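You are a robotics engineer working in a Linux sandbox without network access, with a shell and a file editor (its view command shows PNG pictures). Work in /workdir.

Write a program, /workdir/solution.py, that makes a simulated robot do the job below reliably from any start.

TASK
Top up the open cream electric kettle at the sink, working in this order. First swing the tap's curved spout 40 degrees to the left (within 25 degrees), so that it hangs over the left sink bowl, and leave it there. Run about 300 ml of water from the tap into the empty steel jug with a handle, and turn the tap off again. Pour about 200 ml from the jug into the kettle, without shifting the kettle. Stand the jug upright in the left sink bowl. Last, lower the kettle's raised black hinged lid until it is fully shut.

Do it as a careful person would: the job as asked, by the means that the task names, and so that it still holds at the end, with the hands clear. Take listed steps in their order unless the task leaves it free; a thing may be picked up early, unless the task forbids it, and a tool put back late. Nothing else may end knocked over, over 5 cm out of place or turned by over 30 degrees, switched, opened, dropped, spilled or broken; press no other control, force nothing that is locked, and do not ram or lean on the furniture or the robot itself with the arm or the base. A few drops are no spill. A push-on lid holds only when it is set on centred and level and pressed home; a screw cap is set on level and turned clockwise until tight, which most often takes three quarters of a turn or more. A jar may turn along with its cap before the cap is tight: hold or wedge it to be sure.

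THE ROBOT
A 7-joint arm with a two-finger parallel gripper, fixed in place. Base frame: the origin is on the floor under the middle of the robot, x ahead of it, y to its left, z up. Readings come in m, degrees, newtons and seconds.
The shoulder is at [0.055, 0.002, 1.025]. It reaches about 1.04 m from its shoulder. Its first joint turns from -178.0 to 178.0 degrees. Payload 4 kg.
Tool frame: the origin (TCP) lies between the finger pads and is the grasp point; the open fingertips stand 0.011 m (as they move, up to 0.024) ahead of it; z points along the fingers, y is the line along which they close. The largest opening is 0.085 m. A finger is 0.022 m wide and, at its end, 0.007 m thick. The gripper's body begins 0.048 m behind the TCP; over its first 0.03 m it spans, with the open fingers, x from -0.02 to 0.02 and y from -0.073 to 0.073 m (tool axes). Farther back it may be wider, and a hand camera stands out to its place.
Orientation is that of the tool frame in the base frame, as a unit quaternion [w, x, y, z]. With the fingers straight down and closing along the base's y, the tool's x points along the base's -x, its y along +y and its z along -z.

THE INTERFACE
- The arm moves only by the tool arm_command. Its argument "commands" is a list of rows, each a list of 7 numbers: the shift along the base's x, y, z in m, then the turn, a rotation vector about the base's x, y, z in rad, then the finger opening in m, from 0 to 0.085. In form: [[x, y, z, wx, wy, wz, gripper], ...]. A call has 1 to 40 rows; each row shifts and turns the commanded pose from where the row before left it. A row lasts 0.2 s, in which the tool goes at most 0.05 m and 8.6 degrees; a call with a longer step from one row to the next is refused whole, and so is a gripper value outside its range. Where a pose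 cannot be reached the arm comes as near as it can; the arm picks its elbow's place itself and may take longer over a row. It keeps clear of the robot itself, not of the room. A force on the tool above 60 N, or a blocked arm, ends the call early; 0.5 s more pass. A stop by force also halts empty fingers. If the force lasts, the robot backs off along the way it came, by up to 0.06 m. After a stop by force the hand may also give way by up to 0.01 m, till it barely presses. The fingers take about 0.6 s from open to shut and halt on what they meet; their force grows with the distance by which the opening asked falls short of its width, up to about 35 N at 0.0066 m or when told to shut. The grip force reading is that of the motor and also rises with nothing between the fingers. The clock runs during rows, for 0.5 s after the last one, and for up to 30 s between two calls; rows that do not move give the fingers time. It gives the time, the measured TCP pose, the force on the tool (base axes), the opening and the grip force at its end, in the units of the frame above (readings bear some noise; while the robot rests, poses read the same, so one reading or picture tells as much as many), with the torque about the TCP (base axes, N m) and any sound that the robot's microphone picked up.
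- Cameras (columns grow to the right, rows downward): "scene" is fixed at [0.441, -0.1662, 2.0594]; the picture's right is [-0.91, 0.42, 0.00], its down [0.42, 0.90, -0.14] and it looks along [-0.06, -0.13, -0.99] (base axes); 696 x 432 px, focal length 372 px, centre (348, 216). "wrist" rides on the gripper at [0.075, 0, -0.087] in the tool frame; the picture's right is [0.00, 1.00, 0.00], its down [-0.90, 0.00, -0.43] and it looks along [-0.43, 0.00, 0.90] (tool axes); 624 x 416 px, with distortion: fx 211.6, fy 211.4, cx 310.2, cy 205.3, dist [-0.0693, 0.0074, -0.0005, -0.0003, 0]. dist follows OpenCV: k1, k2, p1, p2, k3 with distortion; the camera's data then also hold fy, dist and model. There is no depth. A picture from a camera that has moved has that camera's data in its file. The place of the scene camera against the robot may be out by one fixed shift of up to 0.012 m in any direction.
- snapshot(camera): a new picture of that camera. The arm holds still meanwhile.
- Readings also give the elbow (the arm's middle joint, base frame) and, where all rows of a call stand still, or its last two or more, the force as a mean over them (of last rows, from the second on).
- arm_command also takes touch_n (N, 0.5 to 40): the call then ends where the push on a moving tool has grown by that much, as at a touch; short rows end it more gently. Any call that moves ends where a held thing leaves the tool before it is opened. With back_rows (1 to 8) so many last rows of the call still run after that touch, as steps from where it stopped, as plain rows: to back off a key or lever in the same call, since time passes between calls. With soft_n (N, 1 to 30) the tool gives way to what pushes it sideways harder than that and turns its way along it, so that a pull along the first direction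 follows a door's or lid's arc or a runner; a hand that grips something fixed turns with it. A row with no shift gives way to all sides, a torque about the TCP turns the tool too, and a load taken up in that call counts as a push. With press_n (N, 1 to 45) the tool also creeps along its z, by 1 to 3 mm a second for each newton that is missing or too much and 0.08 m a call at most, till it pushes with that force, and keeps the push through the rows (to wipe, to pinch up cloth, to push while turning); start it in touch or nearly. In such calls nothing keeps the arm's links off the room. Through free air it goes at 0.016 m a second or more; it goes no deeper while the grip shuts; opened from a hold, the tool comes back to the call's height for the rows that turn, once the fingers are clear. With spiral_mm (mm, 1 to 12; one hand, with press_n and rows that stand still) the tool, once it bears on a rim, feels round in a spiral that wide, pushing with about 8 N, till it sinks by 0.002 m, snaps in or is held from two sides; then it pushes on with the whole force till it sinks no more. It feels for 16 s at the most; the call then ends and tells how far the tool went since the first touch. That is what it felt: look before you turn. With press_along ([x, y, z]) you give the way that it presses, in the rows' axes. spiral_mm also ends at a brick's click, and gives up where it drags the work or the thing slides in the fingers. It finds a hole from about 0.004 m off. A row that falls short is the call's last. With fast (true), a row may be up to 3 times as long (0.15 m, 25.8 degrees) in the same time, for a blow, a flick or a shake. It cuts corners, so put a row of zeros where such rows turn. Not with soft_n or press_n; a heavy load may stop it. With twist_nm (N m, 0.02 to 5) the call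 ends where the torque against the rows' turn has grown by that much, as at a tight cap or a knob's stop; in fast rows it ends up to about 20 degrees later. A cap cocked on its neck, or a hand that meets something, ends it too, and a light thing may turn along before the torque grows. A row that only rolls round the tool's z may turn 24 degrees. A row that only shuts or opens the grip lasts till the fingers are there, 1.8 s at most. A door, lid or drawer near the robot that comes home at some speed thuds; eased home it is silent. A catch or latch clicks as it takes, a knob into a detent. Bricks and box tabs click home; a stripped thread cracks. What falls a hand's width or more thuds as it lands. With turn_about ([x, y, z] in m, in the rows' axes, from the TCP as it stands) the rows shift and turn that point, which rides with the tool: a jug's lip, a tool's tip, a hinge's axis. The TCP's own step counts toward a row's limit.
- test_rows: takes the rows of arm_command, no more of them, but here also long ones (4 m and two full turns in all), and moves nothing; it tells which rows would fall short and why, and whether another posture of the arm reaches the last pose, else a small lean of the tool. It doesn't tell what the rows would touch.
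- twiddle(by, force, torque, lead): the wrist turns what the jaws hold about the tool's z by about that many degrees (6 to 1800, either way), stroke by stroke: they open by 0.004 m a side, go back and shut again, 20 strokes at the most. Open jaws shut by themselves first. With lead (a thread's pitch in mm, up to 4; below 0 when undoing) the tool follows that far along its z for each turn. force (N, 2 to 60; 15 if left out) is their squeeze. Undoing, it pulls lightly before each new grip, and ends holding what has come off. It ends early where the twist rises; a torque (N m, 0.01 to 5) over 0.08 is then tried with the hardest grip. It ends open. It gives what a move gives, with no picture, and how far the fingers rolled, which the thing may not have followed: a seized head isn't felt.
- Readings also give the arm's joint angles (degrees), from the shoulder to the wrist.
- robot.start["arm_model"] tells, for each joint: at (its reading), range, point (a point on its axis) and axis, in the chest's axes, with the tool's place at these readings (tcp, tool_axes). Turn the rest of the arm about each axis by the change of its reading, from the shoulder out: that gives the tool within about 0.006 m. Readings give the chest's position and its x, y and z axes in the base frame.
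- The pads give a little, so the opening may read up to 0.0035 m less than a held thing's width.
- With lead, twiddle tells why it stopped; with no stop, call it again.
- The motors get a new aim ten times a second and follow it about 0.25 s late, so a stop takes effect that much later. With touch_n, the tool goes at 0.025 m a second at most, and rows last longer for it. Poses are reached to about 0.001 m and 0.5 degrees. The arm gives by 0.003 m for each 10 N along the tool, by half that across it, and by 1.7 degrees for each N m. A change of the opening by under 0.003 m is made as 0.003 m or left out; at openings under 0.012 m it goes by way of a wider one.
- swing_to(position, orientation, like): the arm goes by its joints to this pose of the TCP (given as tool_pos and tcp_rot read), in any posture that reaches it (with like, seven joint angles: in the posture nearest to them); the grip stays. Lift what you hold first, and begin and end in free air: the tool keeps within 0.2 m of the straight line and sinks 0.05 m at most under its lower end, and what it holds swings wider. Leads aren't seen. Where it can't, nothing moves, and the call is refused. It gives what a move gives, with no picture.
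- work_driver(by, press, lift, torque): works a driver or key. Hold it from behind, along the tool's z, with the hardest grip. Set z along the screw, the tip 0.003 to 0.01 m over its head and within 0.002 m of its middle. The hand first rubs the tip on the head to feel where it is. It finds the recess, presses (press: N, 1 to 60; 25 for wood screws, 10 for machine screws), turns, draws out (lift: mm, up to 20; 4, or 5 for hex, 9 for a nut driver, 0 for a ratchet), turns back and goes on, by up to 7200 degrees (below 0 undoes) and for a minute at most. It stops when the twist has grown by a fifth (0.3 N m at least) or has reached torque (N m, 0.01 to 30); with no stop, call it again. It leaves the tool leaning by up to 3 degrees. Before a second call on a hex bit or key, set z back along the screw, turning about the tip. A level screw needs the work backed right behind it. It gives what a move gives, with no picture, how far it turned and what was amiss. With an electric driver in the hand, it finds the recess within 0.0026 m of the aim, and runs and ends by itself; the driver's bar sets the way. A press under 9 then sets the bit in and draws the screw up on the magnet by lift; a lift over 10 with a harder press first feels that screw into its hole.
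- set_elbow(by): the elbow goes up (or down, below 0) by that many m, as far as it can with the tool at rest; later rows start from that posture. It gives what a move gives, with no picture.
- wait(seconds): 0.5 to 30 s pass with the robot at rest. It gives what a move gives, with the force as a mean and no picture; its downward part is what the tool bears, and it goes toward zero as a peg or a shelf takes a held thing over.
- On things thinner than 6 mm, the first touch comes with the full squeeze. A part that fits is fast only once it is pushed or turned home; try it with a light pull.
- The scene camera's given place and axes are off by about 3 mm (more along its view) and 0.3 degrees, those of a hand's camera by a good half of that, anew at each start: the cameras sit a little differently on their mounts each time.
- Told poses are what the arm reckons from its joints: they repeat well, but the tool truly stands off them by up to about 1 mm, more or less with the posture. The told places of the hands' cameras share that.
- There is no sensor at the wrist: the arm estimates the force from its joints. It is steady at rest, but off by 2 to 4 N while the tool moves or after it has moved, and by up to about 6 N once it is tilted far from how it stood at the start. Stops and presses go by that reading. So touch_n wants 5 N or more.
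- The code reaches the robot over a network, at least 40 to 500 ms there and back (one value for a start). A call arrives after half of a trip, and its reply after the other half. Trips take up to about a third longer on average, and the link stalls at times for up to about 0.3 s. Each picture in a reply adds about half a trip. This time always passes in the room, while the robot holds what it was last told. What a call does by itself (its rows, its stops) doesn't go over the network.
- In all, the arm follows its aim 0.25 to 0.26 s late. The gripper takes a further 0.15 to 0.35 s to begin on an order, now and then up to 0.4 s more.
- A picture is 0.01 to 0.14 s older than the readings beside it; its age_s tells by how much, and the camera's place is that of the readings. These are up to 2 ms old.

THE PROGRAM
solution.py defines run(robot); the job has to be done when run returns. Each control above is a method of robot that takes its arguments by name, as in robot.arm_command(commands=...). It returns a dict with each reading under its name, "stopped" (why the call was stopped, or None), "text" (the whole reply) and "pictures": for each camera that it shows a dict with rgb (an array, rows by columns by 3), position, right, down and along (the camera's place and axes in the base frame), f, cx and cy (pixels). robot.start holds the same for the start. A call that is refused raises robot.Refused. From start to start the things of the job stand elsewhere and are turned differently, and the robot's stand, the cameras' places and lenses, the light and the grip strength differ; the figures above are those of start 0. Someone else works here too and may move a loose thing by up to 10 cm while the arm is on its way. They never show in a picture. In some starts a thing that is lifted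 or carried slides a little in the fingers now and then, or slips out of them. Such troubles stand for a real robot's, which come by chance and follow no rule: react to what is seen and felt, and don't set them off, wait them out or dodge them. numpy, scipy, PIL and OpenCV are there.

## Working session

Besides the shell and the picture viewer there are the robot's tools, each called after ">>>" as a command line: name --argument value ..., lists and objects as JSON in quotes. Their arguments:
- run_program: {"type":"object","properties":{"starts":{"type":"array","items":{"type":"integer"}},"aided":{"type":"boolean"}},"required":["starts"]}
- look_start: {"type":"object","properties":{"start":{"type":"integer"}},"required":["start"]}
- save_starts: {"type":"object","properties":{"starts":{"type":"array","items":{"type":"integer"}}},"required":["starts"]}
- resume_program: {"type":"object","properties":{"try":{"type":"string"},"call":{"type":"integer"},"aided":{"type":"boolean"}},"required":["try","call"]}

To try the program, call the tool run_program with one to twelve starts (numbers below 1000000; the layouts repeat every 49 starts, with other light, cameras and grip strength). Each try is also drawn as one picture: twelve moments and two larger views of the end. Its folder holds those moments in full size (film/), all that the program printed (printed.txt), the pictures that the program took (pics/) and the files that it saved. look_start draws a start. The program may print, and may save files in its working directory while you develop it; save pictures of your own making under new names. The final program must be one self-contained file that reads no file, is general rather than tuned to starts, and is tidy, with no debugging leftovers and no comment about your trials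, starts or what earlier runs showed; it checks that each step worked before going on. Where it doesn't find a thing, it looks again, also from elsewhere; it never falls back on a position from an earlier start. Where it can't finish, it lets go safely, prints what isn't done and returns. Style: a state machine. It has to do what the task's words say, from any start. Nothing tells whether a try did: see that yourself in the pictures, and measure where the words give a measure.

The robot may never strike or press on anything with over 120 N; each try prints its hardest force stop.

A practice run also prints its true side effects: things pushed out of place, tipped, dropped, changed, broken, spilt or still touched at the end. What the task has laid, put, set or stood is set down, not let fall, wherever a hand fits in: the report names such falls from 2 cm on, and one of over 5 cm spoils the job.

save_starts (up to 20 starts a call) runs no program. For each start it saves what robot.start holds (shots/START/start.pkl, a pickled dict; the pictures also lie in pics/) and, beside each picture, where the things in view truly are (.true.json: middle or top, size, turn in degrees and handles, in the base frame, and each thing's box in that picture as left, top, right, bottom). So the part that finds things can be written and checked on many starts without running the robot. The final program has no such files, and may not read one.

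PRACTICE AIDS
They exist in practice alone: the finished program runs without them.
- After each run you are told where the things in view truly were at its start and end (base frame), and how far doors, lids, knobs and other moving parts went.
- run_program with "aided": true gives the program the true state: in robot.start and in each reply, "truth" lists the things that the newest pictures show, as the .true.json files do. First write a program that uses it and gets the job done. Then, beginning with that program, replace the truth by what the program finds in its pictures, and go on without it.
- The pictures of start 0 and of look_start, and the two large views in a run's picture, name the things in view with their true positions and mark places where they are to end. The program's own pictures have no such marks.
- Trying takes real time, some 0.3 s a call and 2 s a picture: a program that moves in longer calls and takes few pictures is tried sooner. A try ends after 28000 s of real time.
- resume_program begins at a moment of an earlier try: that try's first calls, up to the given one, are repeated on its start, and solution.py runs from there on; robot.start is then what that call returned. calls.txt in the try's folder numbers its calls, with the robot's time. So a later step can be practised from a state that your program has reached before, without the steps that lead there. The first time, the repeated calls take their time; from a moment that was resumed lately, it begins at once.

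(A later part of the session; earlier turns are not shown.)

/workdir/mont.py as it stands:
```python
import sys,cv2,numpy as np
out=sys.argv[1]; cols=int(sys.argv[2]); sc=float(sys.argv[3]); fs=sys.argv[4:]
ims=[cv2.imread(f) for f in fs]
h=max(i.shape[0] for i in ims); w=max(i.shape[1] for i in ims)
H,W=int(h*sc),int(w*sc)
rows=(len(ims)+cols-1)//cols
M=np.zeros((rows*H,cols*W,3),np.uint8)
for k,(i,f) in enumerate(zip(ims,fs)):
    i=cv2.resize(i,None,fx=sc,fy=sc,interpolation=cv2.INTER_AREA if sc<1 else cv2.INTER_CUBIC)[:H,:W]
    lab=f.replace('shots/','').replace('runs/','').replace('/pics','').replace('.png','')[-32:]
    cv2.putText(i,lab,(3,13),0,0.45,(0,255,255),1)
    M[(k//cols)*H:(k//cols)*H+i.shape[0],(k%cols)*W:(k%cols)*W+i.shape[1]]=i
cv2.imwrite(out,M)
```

>>> run_program --starts '[343,344,345,346,347,348,349,350,351,352,353,354]'

```text
start 343: the program ran to its end; ended at 318 s after 119 calls; force stops 0; side effects: none; picture: runs/031_start343/film.png
truly, at the start (base frame, m): tap spout middle [0.46, -0.584, 1.193], turned to 0.0 degrees (shut 0.0, open 75.0); steel jug middle [0.719, -0.064, 0.96], turned 112.0 degrees; kettle middle [0.166, -0.696, 0.743], turned -89.0 degrees; left sink bowl top [0.474, -0.311, 0.645], turned -135.0 degrees; kettle lid middle [0.166, -0.718, 0.901], turned to 81.8 degrees (shut 0.0, open 82.0)
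truly, at the end (base frame, m): tap spout middle [0.52, -0.563, 1.193], turned to -39.6 degrees (shut 0.0, open 75.0); steel jug middle [0.477, -0.323, 0.695], turned -15.0 degrees; kettle middle [0.166, -0.696, 0.743], turned -90.0 degrees; left sink bowl top [0.474, -0.311, 0.645], turned -135.0 degrees; kettle lid middle [0.166, -0.668, 0.844], turned to -0.0 degrees (shut 0.0, open 82.0); tap lever middle [0.476, -0.641, 0.967], turned to -0.0 degrees (shut 0.0, open 50.0); washing-up liquid bottle middle [0.443, -0.812, 1.01], turned -129.0 degrees; bottle cap middle [0.443, -0.812, 1.13], turned -129.0 degrees; kettle switch middle [0.069, -0.721, 0.667], turned to 0.0 degrees (shut 0.0, open 14.0); spray head middle [0.525, -0.433, 1.056], turned to 9.9 degrees (shut 0.0, open 30.0)
truly, parts that move: tap spout turns from 0 (shut) to 75 (open) degrees: 0 at the start, -39.6 to 0 on the way, -39.6 at the end; kettle lid turns from 0 (shut) to 82 (open) degrees: 81.8 at the start, -0 to 81.8 on the way, -0 at the end; spray head turns from 0 (shut) to 30 (open) degrees: 10 at the start, 9.9 to 10 on the way, 9.9 at the end; teal tongs arm turns from -3 (shut) to 4 (open) degrees: -3 at the start, -3 to -3 on the way, -3 at the end; tap lever turns from 0 (shut) to 50 (open) degrees: 0 at the start, 0 to 16.4 on the way, -0 at the end; tongs arm turns from 0 (shut) to 20 (open) degrees: -0 at the start, -0 to -0 on the way, -0 at the end; kettle switch turns from 0 (shut) to 14 (open) degrees: 0 at the start, 0 to 0 on the way, 0 at the end
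Ran about 289 ml and poured about 197 ml.
The job is done.

start 344: the program ran to its end; ended at 343 s after 122 calls; force stops 0; side effects: none; picture: runs/031_start344/film.png
truly, at the start (base frame, m): tap spout middle [0.425, -0.549, 1.193], turned to 0.0 degrees (shut 0.0, open 75.0); steel jug middle [0.718, 0.027, 0.96], turned -146.0 degrees; kettle middle [0.138, -0.66, 0.743], turned 99.0 degrees; left sink bowl top [0.438, -0.276, 0.645], turned -135.0 degrees; kettle lid middle [0.134, -0.639, 0.901], turned to 81.8 degrees (shut 0.0, open 82.0)
truly, at the end (base frame, m): tap spout middle [0.485, -0.528, 1.193], turned to -39.5 degrees (shut 0.0, open 75.0); steel jug middle [0.474, -0.301, 0.695], turned 171.0 degrees; kettle middle [0.138, -0.66, 0.743], turned 99.0 degrees; left sink bowl top [0.438, -0.276, 0.645], turned -135.0 degrees; kettle lid middle [0.142, -0.688, 0.844], turned to -0.0 degrees (shut 0.0, open 82.0); tap lever middle [0.44, -0.606, 0.967], turned to -0.0 degrees (shut 0.0, open 50.0); washing-up liquid bottle middle [0.46, -0.724, 1.01], turned -129.0 degrees; bottle cap middle [0.46, -0.724, 1.13], turned -129.0 degrees; kettle switch middle [0.23, -0.62, 0.667], turned to 0.0 degrees (shut 0.0, open 14.0); spray head middle [0.489, -0.398, 1.056], turned to 10.0 degrees (shut 0.0, open 30.0)
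truly, parts that move: tap spout turns from 0 (shut) to 75 (open) degrees: 0 at the start, -39.5 to 0.7 on the way, -39.5 at the end; kettle lid turns from 0 (shut) to 82 (open) degrees: 81.8 at the start, -0 to 81.8 on the way, -0 at the end; spray head turns from 0 (shut) to 30 (open) degrees: 10 at the start, 10 to 10 on the way, 10 at the end; teal tongs arm turns from -3 (shut) to 4 (open) degrees: -3 at the start, -3 to -3 on the way, -3 at the end; tap lever turns from 0 (shut) to 50 (open) degrees: 0 at the start, 0 to 16.9 on the way, -0 at the end; tongs arm turns from 0 (shut) to 20 (open) degrees: -0 at the start, -0 to -0 on the way, -0 at the end; kettle switch turns from 0 (shut) to 14 (open) degrees: 0 at the start, 0 to 0 on the way, 0 at the end
Ran about 297 ml and poured about 194 ml.
The job is done.

start 345: the program ran to its end; ended at 324 s after 119 calls; force stops 0; side effects: none; picture: runs/031_start345/film.png
truly, at the start (base frame, m): tap spout middle [0.46, -0.584, 1.193], turned to 0.0 degrees (shut 0.0, open 75.0); steel jug middle [0.735, -0.05, 0.96], turned -63.0 degrees; kettle middle [0.236, -0.759, 0.743], turned -154.0 degrees; left sink bowl top [0.474, -0.311, 0.645], turned -135.0 degrees; kettle lid middle [0.217, -0.769, 0.901], turned to 81.8 degrees (shut 0.0, open 82.0)
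truly, at the end (base frame, m): tap spout middle [0.52, -0.563, 1.193], turned to -39.5 degrees (shut 0.0, open 75.0); steel jug middle [0.477, -0.316, 0.695], turned -41.0 degrees; kettle middle [0.236, -0.759, 0.743], turned -154.0 degrees; left sink bowl top [0.474, -0.311, 0.645], turned -135.0 degrees; kettle lid middle [0.262, -0.747, 0.844], turned to -0.0 degrees (shut 0.0, open 82.0); tap lever middle [0.476, -0.641, 0.967], turned to -0.0 degrees (shut 0.0, open 50.0); washing-up liquid bottle middle [0.496, -0.758, 1.01], turned -129.0 degrees; bottle cap middle [0.496, -0.758, 1.13], turned -129.0 degrees; kettle switch middle [0.172, -0.683, 0.667], turned to 0.0 degrees (shut 0.0, open 14.0); spray head middle [0.524, -0.433, 1.056], turned to 10.0 degrees (shut 0.0, open 30.0)
truly, parts that move: tap spout turns from 0 (shut) to 75 (open) degrees: 0 at the start, -39.5 to 0.3 on the way, -39.5 at the end; kettle lid turns from 0 (shut) to 82 (open) degrees: 81.8 at the start, -0 to 81.8 on the way, -0 at the end; spray head turns from 0 (shut) to 30 (open) degrees: 10 at the start, 10 to 10 on the way, 10 at the end; tap lever turns from 0 (shut) to 50 (open) degrees: 0 at the start, 0 to 16.7 on the way, -0 at the end; teal tongs arm turns from -3 (shut) to 4 (open) degrees: -3 at the start, -3 to -3 on the way, -3 at the end; tongs arm turns from 0 (shut) to 20 (open) degrees: -0 at the start, -0 to -0 on the way, -0 at the end; kettle switch turns from 0 (shut) to 14 (open) degrees: 0 at the start, 0 to 0 on the way, 0 at the end
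Ran about 295 ml and poured about 194 ml.
The job is done.

start 346: the program ran to its end; ended at 322 s after 117 calls; force stops 0; side effects: none; picture: runs/031_start346/film.png
truly, at the start (base frame, m): tap spout middle [0.46, -0.584, 1.193], turned to 0.0 degrees (shut 0.0, open 75.0); steel jug middle [0.829, 0.073, 0.96], turned -52.0 degrees; kettle middle [0.153, -0.561, 0.743], turned 30.0 degrees; left sink bowl top [0.474, -0.311, 0.645], turned -135.0 degrees; kettle lid middle [0.172, -0.55, 0.901], turned to 81.8 degrees (shut 0.0, open 82.0)
truly, at the end (base frame, m): tap spout middle [0.52, -0.563, 1.193], turned to -39.6 degrees (shut 0.0, open 75.0); steel jug middle [0.475, -0.326, 0.695], turned -30.0 degrees; kettle middle [0.153, -0.561, 0.743], turned 30.0 degrees; left sink bowl top [0.474, -0.311, 0.645], turned -135.0 degrees; kettle lid middle [0.129, -0.575, 0.844], turned to -0.0 degrees (shut 0.0, open 82.0); tap lever middle [0.476, -0.641, 0.967], turned to -0.0 degrees (shut 0.0, open 50.0); kettle switch middle [0.222, -0.633, 0.667], turned to 0.0 degrees (shut 0.0, open 14.0); spray head middle [0.525, -0.433, 1.056], turned to 10.0 degrees (shut 0.0, open 30.0); washing-up liquid bottle middle [0.487, -0.767, 1.01], turned -129.0 degrees
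truly, parts that move: tap spout turns from 0 (shut) to 75 (open) degrees: 0 at the start, -39.6 to 0.6 on the way, -39.6 at the end; kettle lid turns from 0 (shut) to 82 (open) degrees: 81.8 at the start, -0 to 81.8 on the way, -0 at the end; spray head turns from 0 (shut) to 30 (open) degrees: 10 at the start, 10 to 10 on the way, 10 at the end; tap lever turns from 0 (shut) to 50 (open) degrees: 0 at the start, 0 to 17 on the way, -0 at the end; teal tongs arm turns from -3 (shut) to 4 (open) degrees: -3 at the start, -3 to -3 on the way, -3 at the end; tongs arm turns from 0 (shut) to 20 (open) degrees: -0 at the start, -0 to -0 on the way, -0 at the end; kettle switch turns from 0 (shut) to 14 (open) degrees: 0 at the start, 0 to 0 on the way, 0 at the end
Ran about 300 ml and poured about 196 ml.
The job is done.

start 347: the program ran to its end; ended at 331 s after 127 calls; force stops 0; side effects: none; picture: runs/031_start347/film.png
truly, at the start (base frame, m): tap spout middle [0.46, -0.584, 1.193], turned to 0.0 degrees (shut 0.0, open 75.0); steel jug middle [0.691, -0.12, 0.96], turned 91.0 degrees; kettle middle [0.108, -0.566, 0.743], turned 143.0 degrees; left sink bowl top [0.474, -0.311, 0.645], turned -135.0 degrees; kettle lid middle [0.09, -0.554, 0.901], turned to 81.8 degrees (shut 0.0, open 82.0)
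truly, at the end (base frame, m): tap spout middle [0.521, -0.563, 1.193], turned to -40.3 degrees (shut 0.0, open 75.0); steel jug middle [0.484, -0.342, 0.695], turned 51.0 degrees; kettle middle [0.108, -0.566, 0.743], turned 143.0 degrees; left sink bowl top [0.474, -0.311, 0.645], turned -135.0 degrees; kettle lid middle [0.13, -0.584, 0.844], turned to -0.0 degrees (shut 0.0, open 82.0); kettle switch middle [0.147, -0.475, 0.667], turned to 0.0 degrees (shut 0.0, open 14.0); tap lever middle [0.476, -0.641, 0.967], turned to -0.0 degrees (shut 0.0, open 50.0); spray head middle [0.528, -0.434, 1.056], turned to 10.2 degrees (shut 0.0, open 30.0); washing-up liquid bottle middle [0.443, -0.811, 1.01], turned -129.0 degrees; bottle cap middle [0.443, -0.811, 1.13], turned -129.0 degrees
truly, parts that move: tap spout turns from 0 (shut) to 75 (open) degrees: 0 at the start, -40.3 to 0 on the way, -40.3 at the end; kettle lid turns from 0 (shut) to 82 (open) degrees: 81.8 at the start, -0 to 81.8 on the way, -0 at the end; spray head turns from 0 (shut) to 30 (open) degrees: 10 at the start, 10 to 10.2 on the way, 10.2 at the end; teal tongs arm turns from -3 (shut) to 4 (open) degrees: -3 at the start, -3 to -3 on the way, -3 at the end; tongs arm turns from 0 (shut) to 20 (open) degrees: -0 at the start, -0 to -0 on the way, -0 at the end; tap lever turns from 0 (shut) to 50 (open) degrees: 0 at the start, 0 to 16.3 on the way, -0 at the end; kettle switch turns from 0 (shut) to 14 (open) degrees: 0 at the start, 0 to 0 on the way, 0 at the end
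Trying to pick up the jug: the jug has moved.
Ran about 290 ml and poured about 189 ml.
The job is done.

start 348: the program ran to its end; ended at 336 s after 119 calls; force stops 0; side effects: none; picture: runs/031_start348/film.png
truly, at the start (base frame, m): tap spout middle [0.425, -0.549, 1.193], turned to 0.0 degrees (shut 0.0, open 75.0); steel jug middle [0.612, -0.078, 0.96], turned 118.0 degrees; kettle middle [0.2, -0.634, 0.743], turned -16.0 degrees; left sink bowl top [0.438, -0.276, 0.645], turned -135.0 degrees; kettle lid middle [0.221, -0.64, 0.901], turned to 81.8 degrees (shut 0.0, open 82.0)
truly, at the end (base frame, m): tap spout middle [0.485, -0.528, 1.193], turned to -39.7 degrees (shut 0.0, open 75.0); steel jug middle [0.466, -0.314, 0.695], turned 129.0 degrees; kettle middle [0.2, -0.634, 0.743], turned -17.0 degrees; left sink bowl top [0.438, -0.276, 0.645], turned -135.0 degrees; kettle lid middle [0.173, -0.626, 0.844], turned to -0.0 degrees (shut 0.0, open 82.0); tap lever middle [0.44, -0.606, 0.967], turned to -0.0 degrees (shut 0.0, open 50.0); washing-up liquid bottle middle [0.404, -0.78, 1.01], turned -129.0 degrees; bottle cap middle [0.404, -0.78, 1.13], turned -129.0 degrees; spray head middle [0.49, -0.398, 1.056], turned to 9.9 degrees (shut 0.0, open 30.0); kettle switch middle [0.195, -0.733, 0.667], turned to 0.0 degrees (shut 0.0, open 14.0)
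truly, parts that move: tap spout turns from 0 (shut) to 75 (open) degrees: 0 at the start, -39.7 to 0.3 on the way, -39.7 at the end; kettle lid turns from 0 (shut) to 82 (open) degrees: 81.8 at the start, -0 to 81.8 on the way, -0 at the end; spray head turns from 0 (shut) to 30 (open) degrees: 10 at the start, 9.9 to 10 on the way, 9.9 at the end; teal tongs arm turns from -3 (shut) to 4 (open) degrees: -3 at the start, -3 to -3 on the way, -3 at the end; tongs arm turns from 0 (shut) to 20 (open) degrees: -0 at the start, -0 to -0 on the way, -0 at the end; tap lever turns from 0 (shut) to 50 (open) degrees: 0 at the start, 0 to 16.9 on the way, -0 at the end; kettle switch turns from 0 (shut) to 14 (open) degrees: 0 at the start, 0 to 0 on the way, 0 at the end
Ran about 294 ml and poured about 192 ml.
The job is done.

start 349: the program ran to its end; ended at 336 s after 125 calls; force stops 0; side effects: none; picture: runs/031_start349/film.png
truly, at the start (base frame, m): tap spout middle [0.495, -0.549, 1.193], turned to 0.0 degrees (shut 0.0, open 75.0); steel jug middle [0.723, -0.072, 0.96], turned -55.0 degrees; kettle middle [0.12, -0.598, 0.743], turned 146.0 degrees; left sink bowl top [0.509, -0.276, 0.645], turned -135.0 degrees; kettle lid middle [0.101, -0.586, 0.901], turned to 81.8 degrees (shut 0.0, open 82.0)
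truly, at the end (base frame, m): tap spout middle [0.556, -0.528, 1.193], turned to -40.0 degrees (shut 0.0, open 75.0); steel jug middle [0.514, -0.283, 0.695], turned -36.0 degrees; kettle middle [0.12, -0.598, 0.743], turned 146.0 degrees; kettle lid middle [0.143, -0.614, 0.844], turned to -0.0 degrees (shut 0.0, open 82.0); kettle switch middle [0.153, -0.504, 0.667], turned to 0.0 degrees (shut 0.0, open 14.0); tap lever middle [0.511, -0.606, 0.967], turned to -0.0 degrees (shut 0.0, open 50.0); washing-up liquid bottle middle [0.53, -0.724, 1.01], turned -129.0 degrees; bottle cap middle [0.53, -0.724, 1.13], turned -129.0 degrees
truly, parts that move: tap spout turns from 0 (shut) to 75 (open) degrees: 0 at the start, -40 to 0.2 on the way, -40 at the end; kettle lid turns from 0 (shut) to 82 (open) degrees: 81.8 at the start, -0 to 81.8 on the way, -0 at the end; spray head turns from 0 (shut) to 30 (open) degrees: 10 at the start, 10 to 10 on the way, 10 at the end; tap lever turns from 0 (shut) to 50 (open) degrees: 0 at the start, 0 to 16.6 on the way, -0 at the end; teal tongs arm turns from -3 (shut) to 4 (open) degrees: -3 at the start, -3 to -3 on the way, -3 at the end; tongs arm turns from 0 (shut) to 20 (open) degrees: -0 at the start, -0 to -0 on the way, -0 at the end; kettle switch turns from 0 (shut) to 14 (open) degrees: 0 at the start, 0 to 0 on the way, 0 at the end
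Trying to pick up the jug: the jug has moved.
Ran about 291 ml and poured about 191 ml.
The job is done.

start 350: the program ran to its end; ended at 293 s after 114 calls; force stops 0; side effects: none; picture: runs/031_start350/film.png
truly, at the start (base frame, m): tap spout middle [0.495, -0.62, 1.193], turned to 0.0 degrees (shut 0.0, open 75.0); steel jug middle [0.744, -0.065, 0.96], turned -60.0 degrees; kettle middle [0.253, -0.662, 0.743], turned -63.0 degrees; left sink bowl top [0.509, -0.346, 0.645], turned -135.0 degrees; kettle lid middle [0.264, -0.681, 0.901], turned to 81.8 degrees (shut 0.0, open 82.0)
truly, at the end (base frame, m): tap spout middle [0.555, -0.598, 1.193], turned to -39.5 degrees (shut 0.0, open 75.0); steel jug middle [0.511, -0.364, 0.695], turned -22.0 degrees; kettle middle [0.253, -0.662, 0.743], turned -63.0 degrees; kettle lid middle [0.241, -0.636, 0.844], turned to -0.0 degrees (shut 0.0, open 82.0); tap lever middle [0.511, -0.676, 0.967], turned to -0.0 degrees (shut 0.0, open 50.0); spray head middle [0.56, -0.469, 1.056], turned to 10.0 degrees (shut 0.0, open 30.0); washing-up liquid bottle middle [0.477, -0.848, 1.01], turned -129.0 degrees; bottle cap middle [0.477, -0.848, 1.13], turned -129.0 degrees; kettle switch middle [0.179, -0.727, 0.667], turned to 0.0 degrees (shut 0.0, open 14.0)
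truly, parts that move: tap spout turns from 0 (shut) to 75 (open) degrees: 0 at the start, -39.5 to 0.2 on the way, -39.5 at the end; kettle lid turns from 0 (shut) to 82 (open) degrees: 81.8 at the start, -0 to 81.8 on the way, -0 at the end; spray head turns from 0 (shut) to 30 (open) degrees: 10 at the start, 10 to 10 on the way, 10 at the end; teal tongs arm turns from -3 (shut) to 4 (open) degrees: -3 at the start, -3 to -3 on the way, -3 at the end; tongs arm turns from 0 (shut) to 20 (open) degrees: -0 at the start, -0 to -0 on the way, -0 at the end; tap lever turns from 0 (shut) to 50 (open) degrees: 0 at the start, 0 to 16.5 on the way, -0 at the end; kettle switch turns from 0 (shut) to 14 (open) degrees: 0 at the start, 0 to 0 on the way, 0 at the end
Ran about 297 ml and poured about 197 ml.
The job is done.

start 351: the program ran to its end; ended at 359 s after 127 calls; force stops 0; side effects: none; picture: runs/031_start351/film.png
truly, at the start (base frame, m): tap spout middle [0.46, -0.513, 1.193], turned to 0.0 degrees (shut 0.0, open 75.0); steel jug middle [0.761, 0.064, 0.96], turned -32.0 degrees; kettle middle [0.26, -0.6, 0.743], turned 50.0 degrees; left sink bowl top [0.474, -0.24, 0.645], turned -135.0 degrees; kettle lid middle [0.273, -0.583, 0.901], turned to 81.8 degrees (shut 0.0, open 82.0); drain tray middle [0.866, -0.002, 0.923], turned -130.0 degrees; teal tongs arm middle [0.834, -0.206, 1.047], turned to -3.0 degrees (shut -3.0, open 4.0)
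truly, at the end (base frame, m): tap spout middle [0.52, -0.492, 1.193], turned to -39.7 degrees (shut 0.0, open 75.0); steel jug middle [0.487, -0.245, 0.695], turned -82.0 degrees; kettle middle [0.26, -0.6, 0.743], turned 50.0 degrees; left sink bowl top [0.474, -0.24, 0.645], turned -135.0 degrees; kettle lid middle [0.241, -0.621, 0.844], turned to -0.0 degrees (shut 0.0, open 82.0); tap lever middle [0.476, -0.57, 0.967], turned to -0.0 degrees (shut 0.0, open 50.0); washing-up liquid bottle middle [0.499, -0.684, 1.01], turned -129.0 degrees; bottle cap middle [0.499, -0.684, 1.13], turned -129.0 degrees; spray head middle [0.525, -0.363, 1.056], turned to 10.0 degrees (shut 0.0, open 30.0); kettle switch middle [0.349, -0.643, 0.667], turned to 0.0 degrees (shut 0.0, open 14.0)
truly, parts that move: tap spout turns from 0 (shut) to 75 (open) degrees: 0 at the start, -39.7 to 0.3 on the way, -39.7 at the end; kettle lid turns from 0 (shut) to 82 (open) degrees: 81.8 at the start, -0 to 81.8 on the way, -0 at the end; teal tongs arm turns from -3 (shut) to 4 (open) degrees: -3 at the start, -3 to -3 on the way, -3 at the end; spray head turns from 0 (shut) to 30 (open) degrees: 10 at the start, 10 to 10 on the way, 10 at the end; tap lever turns from 0 (shut) to 50 (open) degrees: 0 at the start, 0 to 17 on the way, -0 at the end; tongs arm turns from 0 (shut) to 20 (open) degrees: -0 at the start, -0 to -0 on the way, -0 at the end; kettle switch turns from 0 (shut) to 14 (open) degrees: 0 at the start, 0 to 0 on the way, 0 at the end
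Ran about 301 ml and poured about 191 ml.
The job is done.

start 352: the program ran to its end; ended at 310 s after 118 calls; force stops 0; side effects: none; picture: runs/031_start352/film.png
truly, at the start (base frame, m): tap spout middle [0.389, -0.584, 1.193], turned to 0.0 degrees (shut 0.0, open 75.0); steel jug middle [0.741, -0.032, 0.96], turned 152.0 degrees; kettle middle [0.119, -0.606, 0.743], turned 86.0 degrees; left sink bowl top [0.403, -0.311, 0.645], turned -135.0 degrees; kettle lid middle [0.12, -0.584, 0.901], turned to 81.8 degrees (shut 0.0, open 82.0); drain tray middle [0.738, -0.129, 0.923], turned -130.0 degrees
truly, at the end (base frame, m): tap spout middle [0.451, -0.563, 1.193], turned to -40.7 degrees (shut 0.0, open 75.0); steel jug middle [0.443, -0.345, 0.695], turned 134.0 degrees; kettle middle [0.119, -0.606, 0.743], turned 86.0 degrees; left sink bowl top [0.403, -0.311, 0.645], turned -135.0 degrees; kettle lid middle [0.116, -0.634, 0.844], turned to -0.0 degrees (shut 0.0, open 82.0); tap lever middle [0.405, -0.641, 0.967], turned to -0.0 degrees (shut 0.0, open 50.0); washing-up liquid bottle middle [0.373, -0.811, 1.01], turned -129.0 degrees; bottle cap middle [0.373, -0.811, 1.13], turned -129.0 degrees; spray head middle [0.458, -0.434, 1.056], turned to 10.2 degrees (shut 0.0, open 30.0); kettle switch middle [0.217, -0.589, 0.667], turned to 0.0 degrees (shut 0.0, open 14.0)
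truly, parts that move: tap spout turns from 0 (shut) to 75 (open) degrees: 0 at the start, -40.7 to 0 on the way, -40.7 at the end; kettle lid turns from 0 (shut) to 82 (open) degrees: 81.8 at the start, -0 to 81.8 on the way, -0 at the end; spray head turns from 0 (shut) to 30 (open) degrees: 10 at the start, 10 to 10.2 on the way, 10.2 at the end; teal tongs arm turns from -3 (shut) to 4 (open) degrees: -3 at the start, -3 to -3 on the way, -3 at the end; tap lever turns from 0 (shut) to 50 (open) degrees: 0 at the start, 0 to 0 on the way, -0 at the end; tongs arm turns from 0 (shut) to 20 (open) degrees: -0 at the start, -0 to -0 on the way, -0 at the end; kettle switch turns from 0 (shut) to 14 (open) degrees: 0 at the start, 0 to 0 on the way, 0 at the end
Ran about 289 ml and poured about 199 ml.
The job is done.

start 353: the program ran to its end; ended at 332 s after 133 calls; force stops 0; side effects: none; picture: runs/031_start353/film.png
truly, at the start (base frame, m): tap spout middle [0.495, -0.549, 1.193], turned to 0.0 degrees (shut 0.0, open 75.0); steel jug middle [0.818, 0.031, 0.96], turned 25.0 degrees; kettle middle [0.264, -0.716, 0.743], turned -122.0 degrees; left sink bowl top [0.509, -0.276, 0.645], turned -135.0 degrees; kettle lid middle [0.253, -0.735, 0.901], turned to 81.8 degrees (shut 0.0, open 82.0)
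truly, at the end (base frame, m): tap spout middle [0.556, -0.528, 1.193], turned to -39.9 degrees (shut 0.0, open 75.0); steel jug middle [0.495, -0.321, 0.695], turned -37.0 degrees; kettle middle [0.264, -0.716, 0.743], turned -122.0 degrees; left sink bowl top [0.509, -0.276, 0.645], turned -135.0 degrees; kettle lid middle [0.279, -0.693, 0.844], turned to -0.0 degrees (shut 0.0, open 82.0); tap lever middle [0.511, -0.606, 0.967], turned to -0.0 degrees (shut 0.0, open 50.0); washing-up liquid bottle middle [0.522, -0.733, 1.01], turned -129.0 degrees; bottle cap middle [0.522, -0.733, 1.13], turned -129.0 degrees; spray head middle [0.561, -0.398, 1.056], turned to 10.0 degrees (shut 0.0, open 30.0); kettle switch middle [0.169, -0.685, 0.667], turned to 0.0 degrees (shut 0.0, open 14.0)
truly, parts that move: tap spout turns from 0 (shut) to 75 (open) degrees: 0 at the start, -39.9 to 0 on the way, -39.9 at the end; kettle lid turns from 0 (shut) to 82 (open) degrees: 81.8 at the start, -0 to 81.8 on the way, -0 at the end; spray head turns from 0 (shut) to 30 (open) degrees: 10 at the start, 10 to 10 on the way, 10 at the end; tap lever turns from 0 (shut) to 50 (open) degrees: 0 at the start, 0 to 0.1 on the way, -0 at the end; teal tongs arm turns from -3 (shut) to 4 (open) degrees: -3 at the start, -3 to -3 on the way, -3 at the end; tongs arm turns from 0 (shut) to 20 (open) degrees: -0 at the start, -0 to -0 on the way, -0 at the end; kettle switch turns from 0 (shut) to 14 (open) degrees: 0 at the start, 0 to 0 on the way, 0 at the end
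Trying to pick up the jug: the jug has moved.
Ran about 287 ml and poured about 198 ml.
The job is done.

start 354: the program ran to its end; ended at 315 s after 119 calls; force stops 0; side effects: none; picture: runs/031_start354/film.png
truly, at the start (base frame, m): tap spout middle [0.46, -0.655, 1.193], turned to 0.0 degrees (shut 0.0, open 75.0); steel jug middle [0.839, -0.127, 0.96], turned -145.0 degrees; kettle middle [0.132, -0.718, 0.743], turned 15.0 degrees; left sink bowl top [0.474, -0.382, 0.645], turned -135.0 degrees; kettle lid middle [0.152, -0.712, 0.901], turned to 81.8 degrees (shut 0.0, open 82.0)
truly, at the end (base frame, m): tap spout middle [0.521, -0.634, 1.193], turned to -40.4 degrees (shut 0.0, open 75.0); steel jug middle [0.514, -0.394, 0.695], turned -154.0 degrees; kettle middle [0.132, -0.718, 0.743], turned 15.0 degrees; left sink bowl top [0.474, -0.382, 0.645], turned -135.0 degrees; kettle lid middle [0.104, -0.725, 0.844], turned to -0.0 degrees (shut 0.0, open 82.0); tap lever middle [0.476, -0.712, 0.967], turned to -0.0 degrees (shut 0.0, open 50.0); kettle switch middle [0.18, -0.805, 0.667], turned to 0.0 degrees (shut 0.0, open 14.0); washing-up liquid bottle middle [0.442, -0.883, 1.01], turned -129.0 degrees; bottle cap middle [0.442, -0.883, 1.13], turned -129.0 degrees
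truly, parts that move: tap spout turns from 0 (shut) to 75 (open) degrees: 0 at the start, -40.5 to 0 on the way, -40.4 at the end; kettle lid turns from 0 (shut) to 82 (open) degrees: 81.8 at the start, -0 to 81.8 on the way, -0 at the end; teal tongs arm turns from -3 (shut) to 4 (open) degrees: -3 at the start, -3 to -3 on the way, -3 at the end; spray head turns from 0 (shut) to 30 (open) degrees: 10 at the start, 10 to 10.2 on the way, 10.2 at the end; tongs arm turns from 0 (shut) to 20 (open) degrees: -0 at the start, -0 to -0 on the way, -0 at the end; tap lever turns from 0 (shut) to 50 (open) degrees: 0 at the start, 0 to 16.8 on the way, -0 at the end; kettle switch turns from 0 (shut) to 14 (open) degrees: 0 at the start, 0 to 0 on the way, 0 at the end
Ran about 298 ml and poured about 195 ml.
The job is done.
```

```bash
cd /workdir && for s in 352 353; do ls runs/031_start$s/pics/*.png | xargs -n1 basename | sed 's/.png//' | tr '\n' ' '; echo; ls runs/031_start$s/film | tr '\n' ' '; echo; done; sed -n 30,68p runs/031_start352/calls.txt | tr '\n' ';'
```

```text
000_scene 000_wrist 001_scene 006_wrist 011_wrist 026_wrist 030_wrist 035_wrist 038_wrist 041_wrist 047_wrist 058_scene 072_wrist 080_scene 093_wrist 097_wrist 103_wrist 108_wrist 110_wrist 113_wrist 115_wrist 117_wrist 122_wrist 126_wrist 131_wrist 138_wrist 142_wrist 150_wrist 
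00_0s.png 01_13s.png 02_37s.png 03_62s.png 04_84s.png 05_105s.png 06_131s.png 07_157s.png 08_176s.png 09_210s.png 10_273s.png 11_310s.png 
000_scene 000_wrist 001_scene 005_wrist 009_wrist 025_wrist 029_wrist 034_wrist 036_wrist 042_wrist 047_wrist 050_wrist 053_wrist 059_wrist 071_scene 086_wrist 096_scene 109_wrist 115_wrist 122_wrist 127_wrist 129_wrist 132_wrist 134_wrist 136_wrist 141_wrist 145_wrist 150_wrist 156_wrist 159_wrist 167_wrist 
00_0s.png 01_18s.png 02_40s.png 03_59s.png 04_82s.png 05_104s.png 06_129s.png 07_152s.png 08_183s.png 09_219s.png 10_283s.png 11_332s.png 
30 86.5 s arm_command;31 88.7 s arm_command;32 90.3 s arm_command;33 92.1 s arm_command;34 92.2 s snapshot;35 94.2 s arm_command;36 97.7 s arm_command;37 105.3 s swing_to;38 108.5 s swing_to;39 110.1 s arm_command;40 114.9 s arm_command;41 116.7 s arm_command;42 116.8 s snapshot;43 118.7 s arm_command;44 124.3 s arm_command;45 125.7 s arm_command;46 127.3 s arm_command;47 129.3 s arm_command;48 131.3 s arm_command;49 133.2 s arm_command;50 137.2 s swing_to;51 139.3 s swing_to;52 142.1 s arm_command;53 142.3 s snapshot;54 144.7 s arm_command;55 147.8 s arm_command;56 151.8 s swing_to;57 156.6 s arm_command;58 158.2 s arm_command;59 158.3 s snapshot;60 160.1 s arm_command;61 164.1 s arm_command;62 165.6 s arm_command;63 167.2 s arm_command;64 169.2 s arm_command;65 171.3 s arm_command;66 174.2 s swing_to;67 176.5 s swing_to;68 179.1 s swing_to;
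```

```bash
cd /workdir && A=runs/031_start352/pics; B=runs/031_start353/pics; python3 mont.py v/a.png 4 0.55 $A/047_wrist.png $A/072_wrist.png $A/093_wrist.png $A/117_wrist.png $A/122_wrist.png $A/131_wrist.png $A/138_wrist.png $A/150_wrist.png $B/059_wrist.png $B/086_wrist.png $B/109_wrist.png $B/136_wrist.png $B/141_wrist.png $B/150_wrist.png $B/156_wrist.png $B/167_wrist.png
```

```text
(no output)
```

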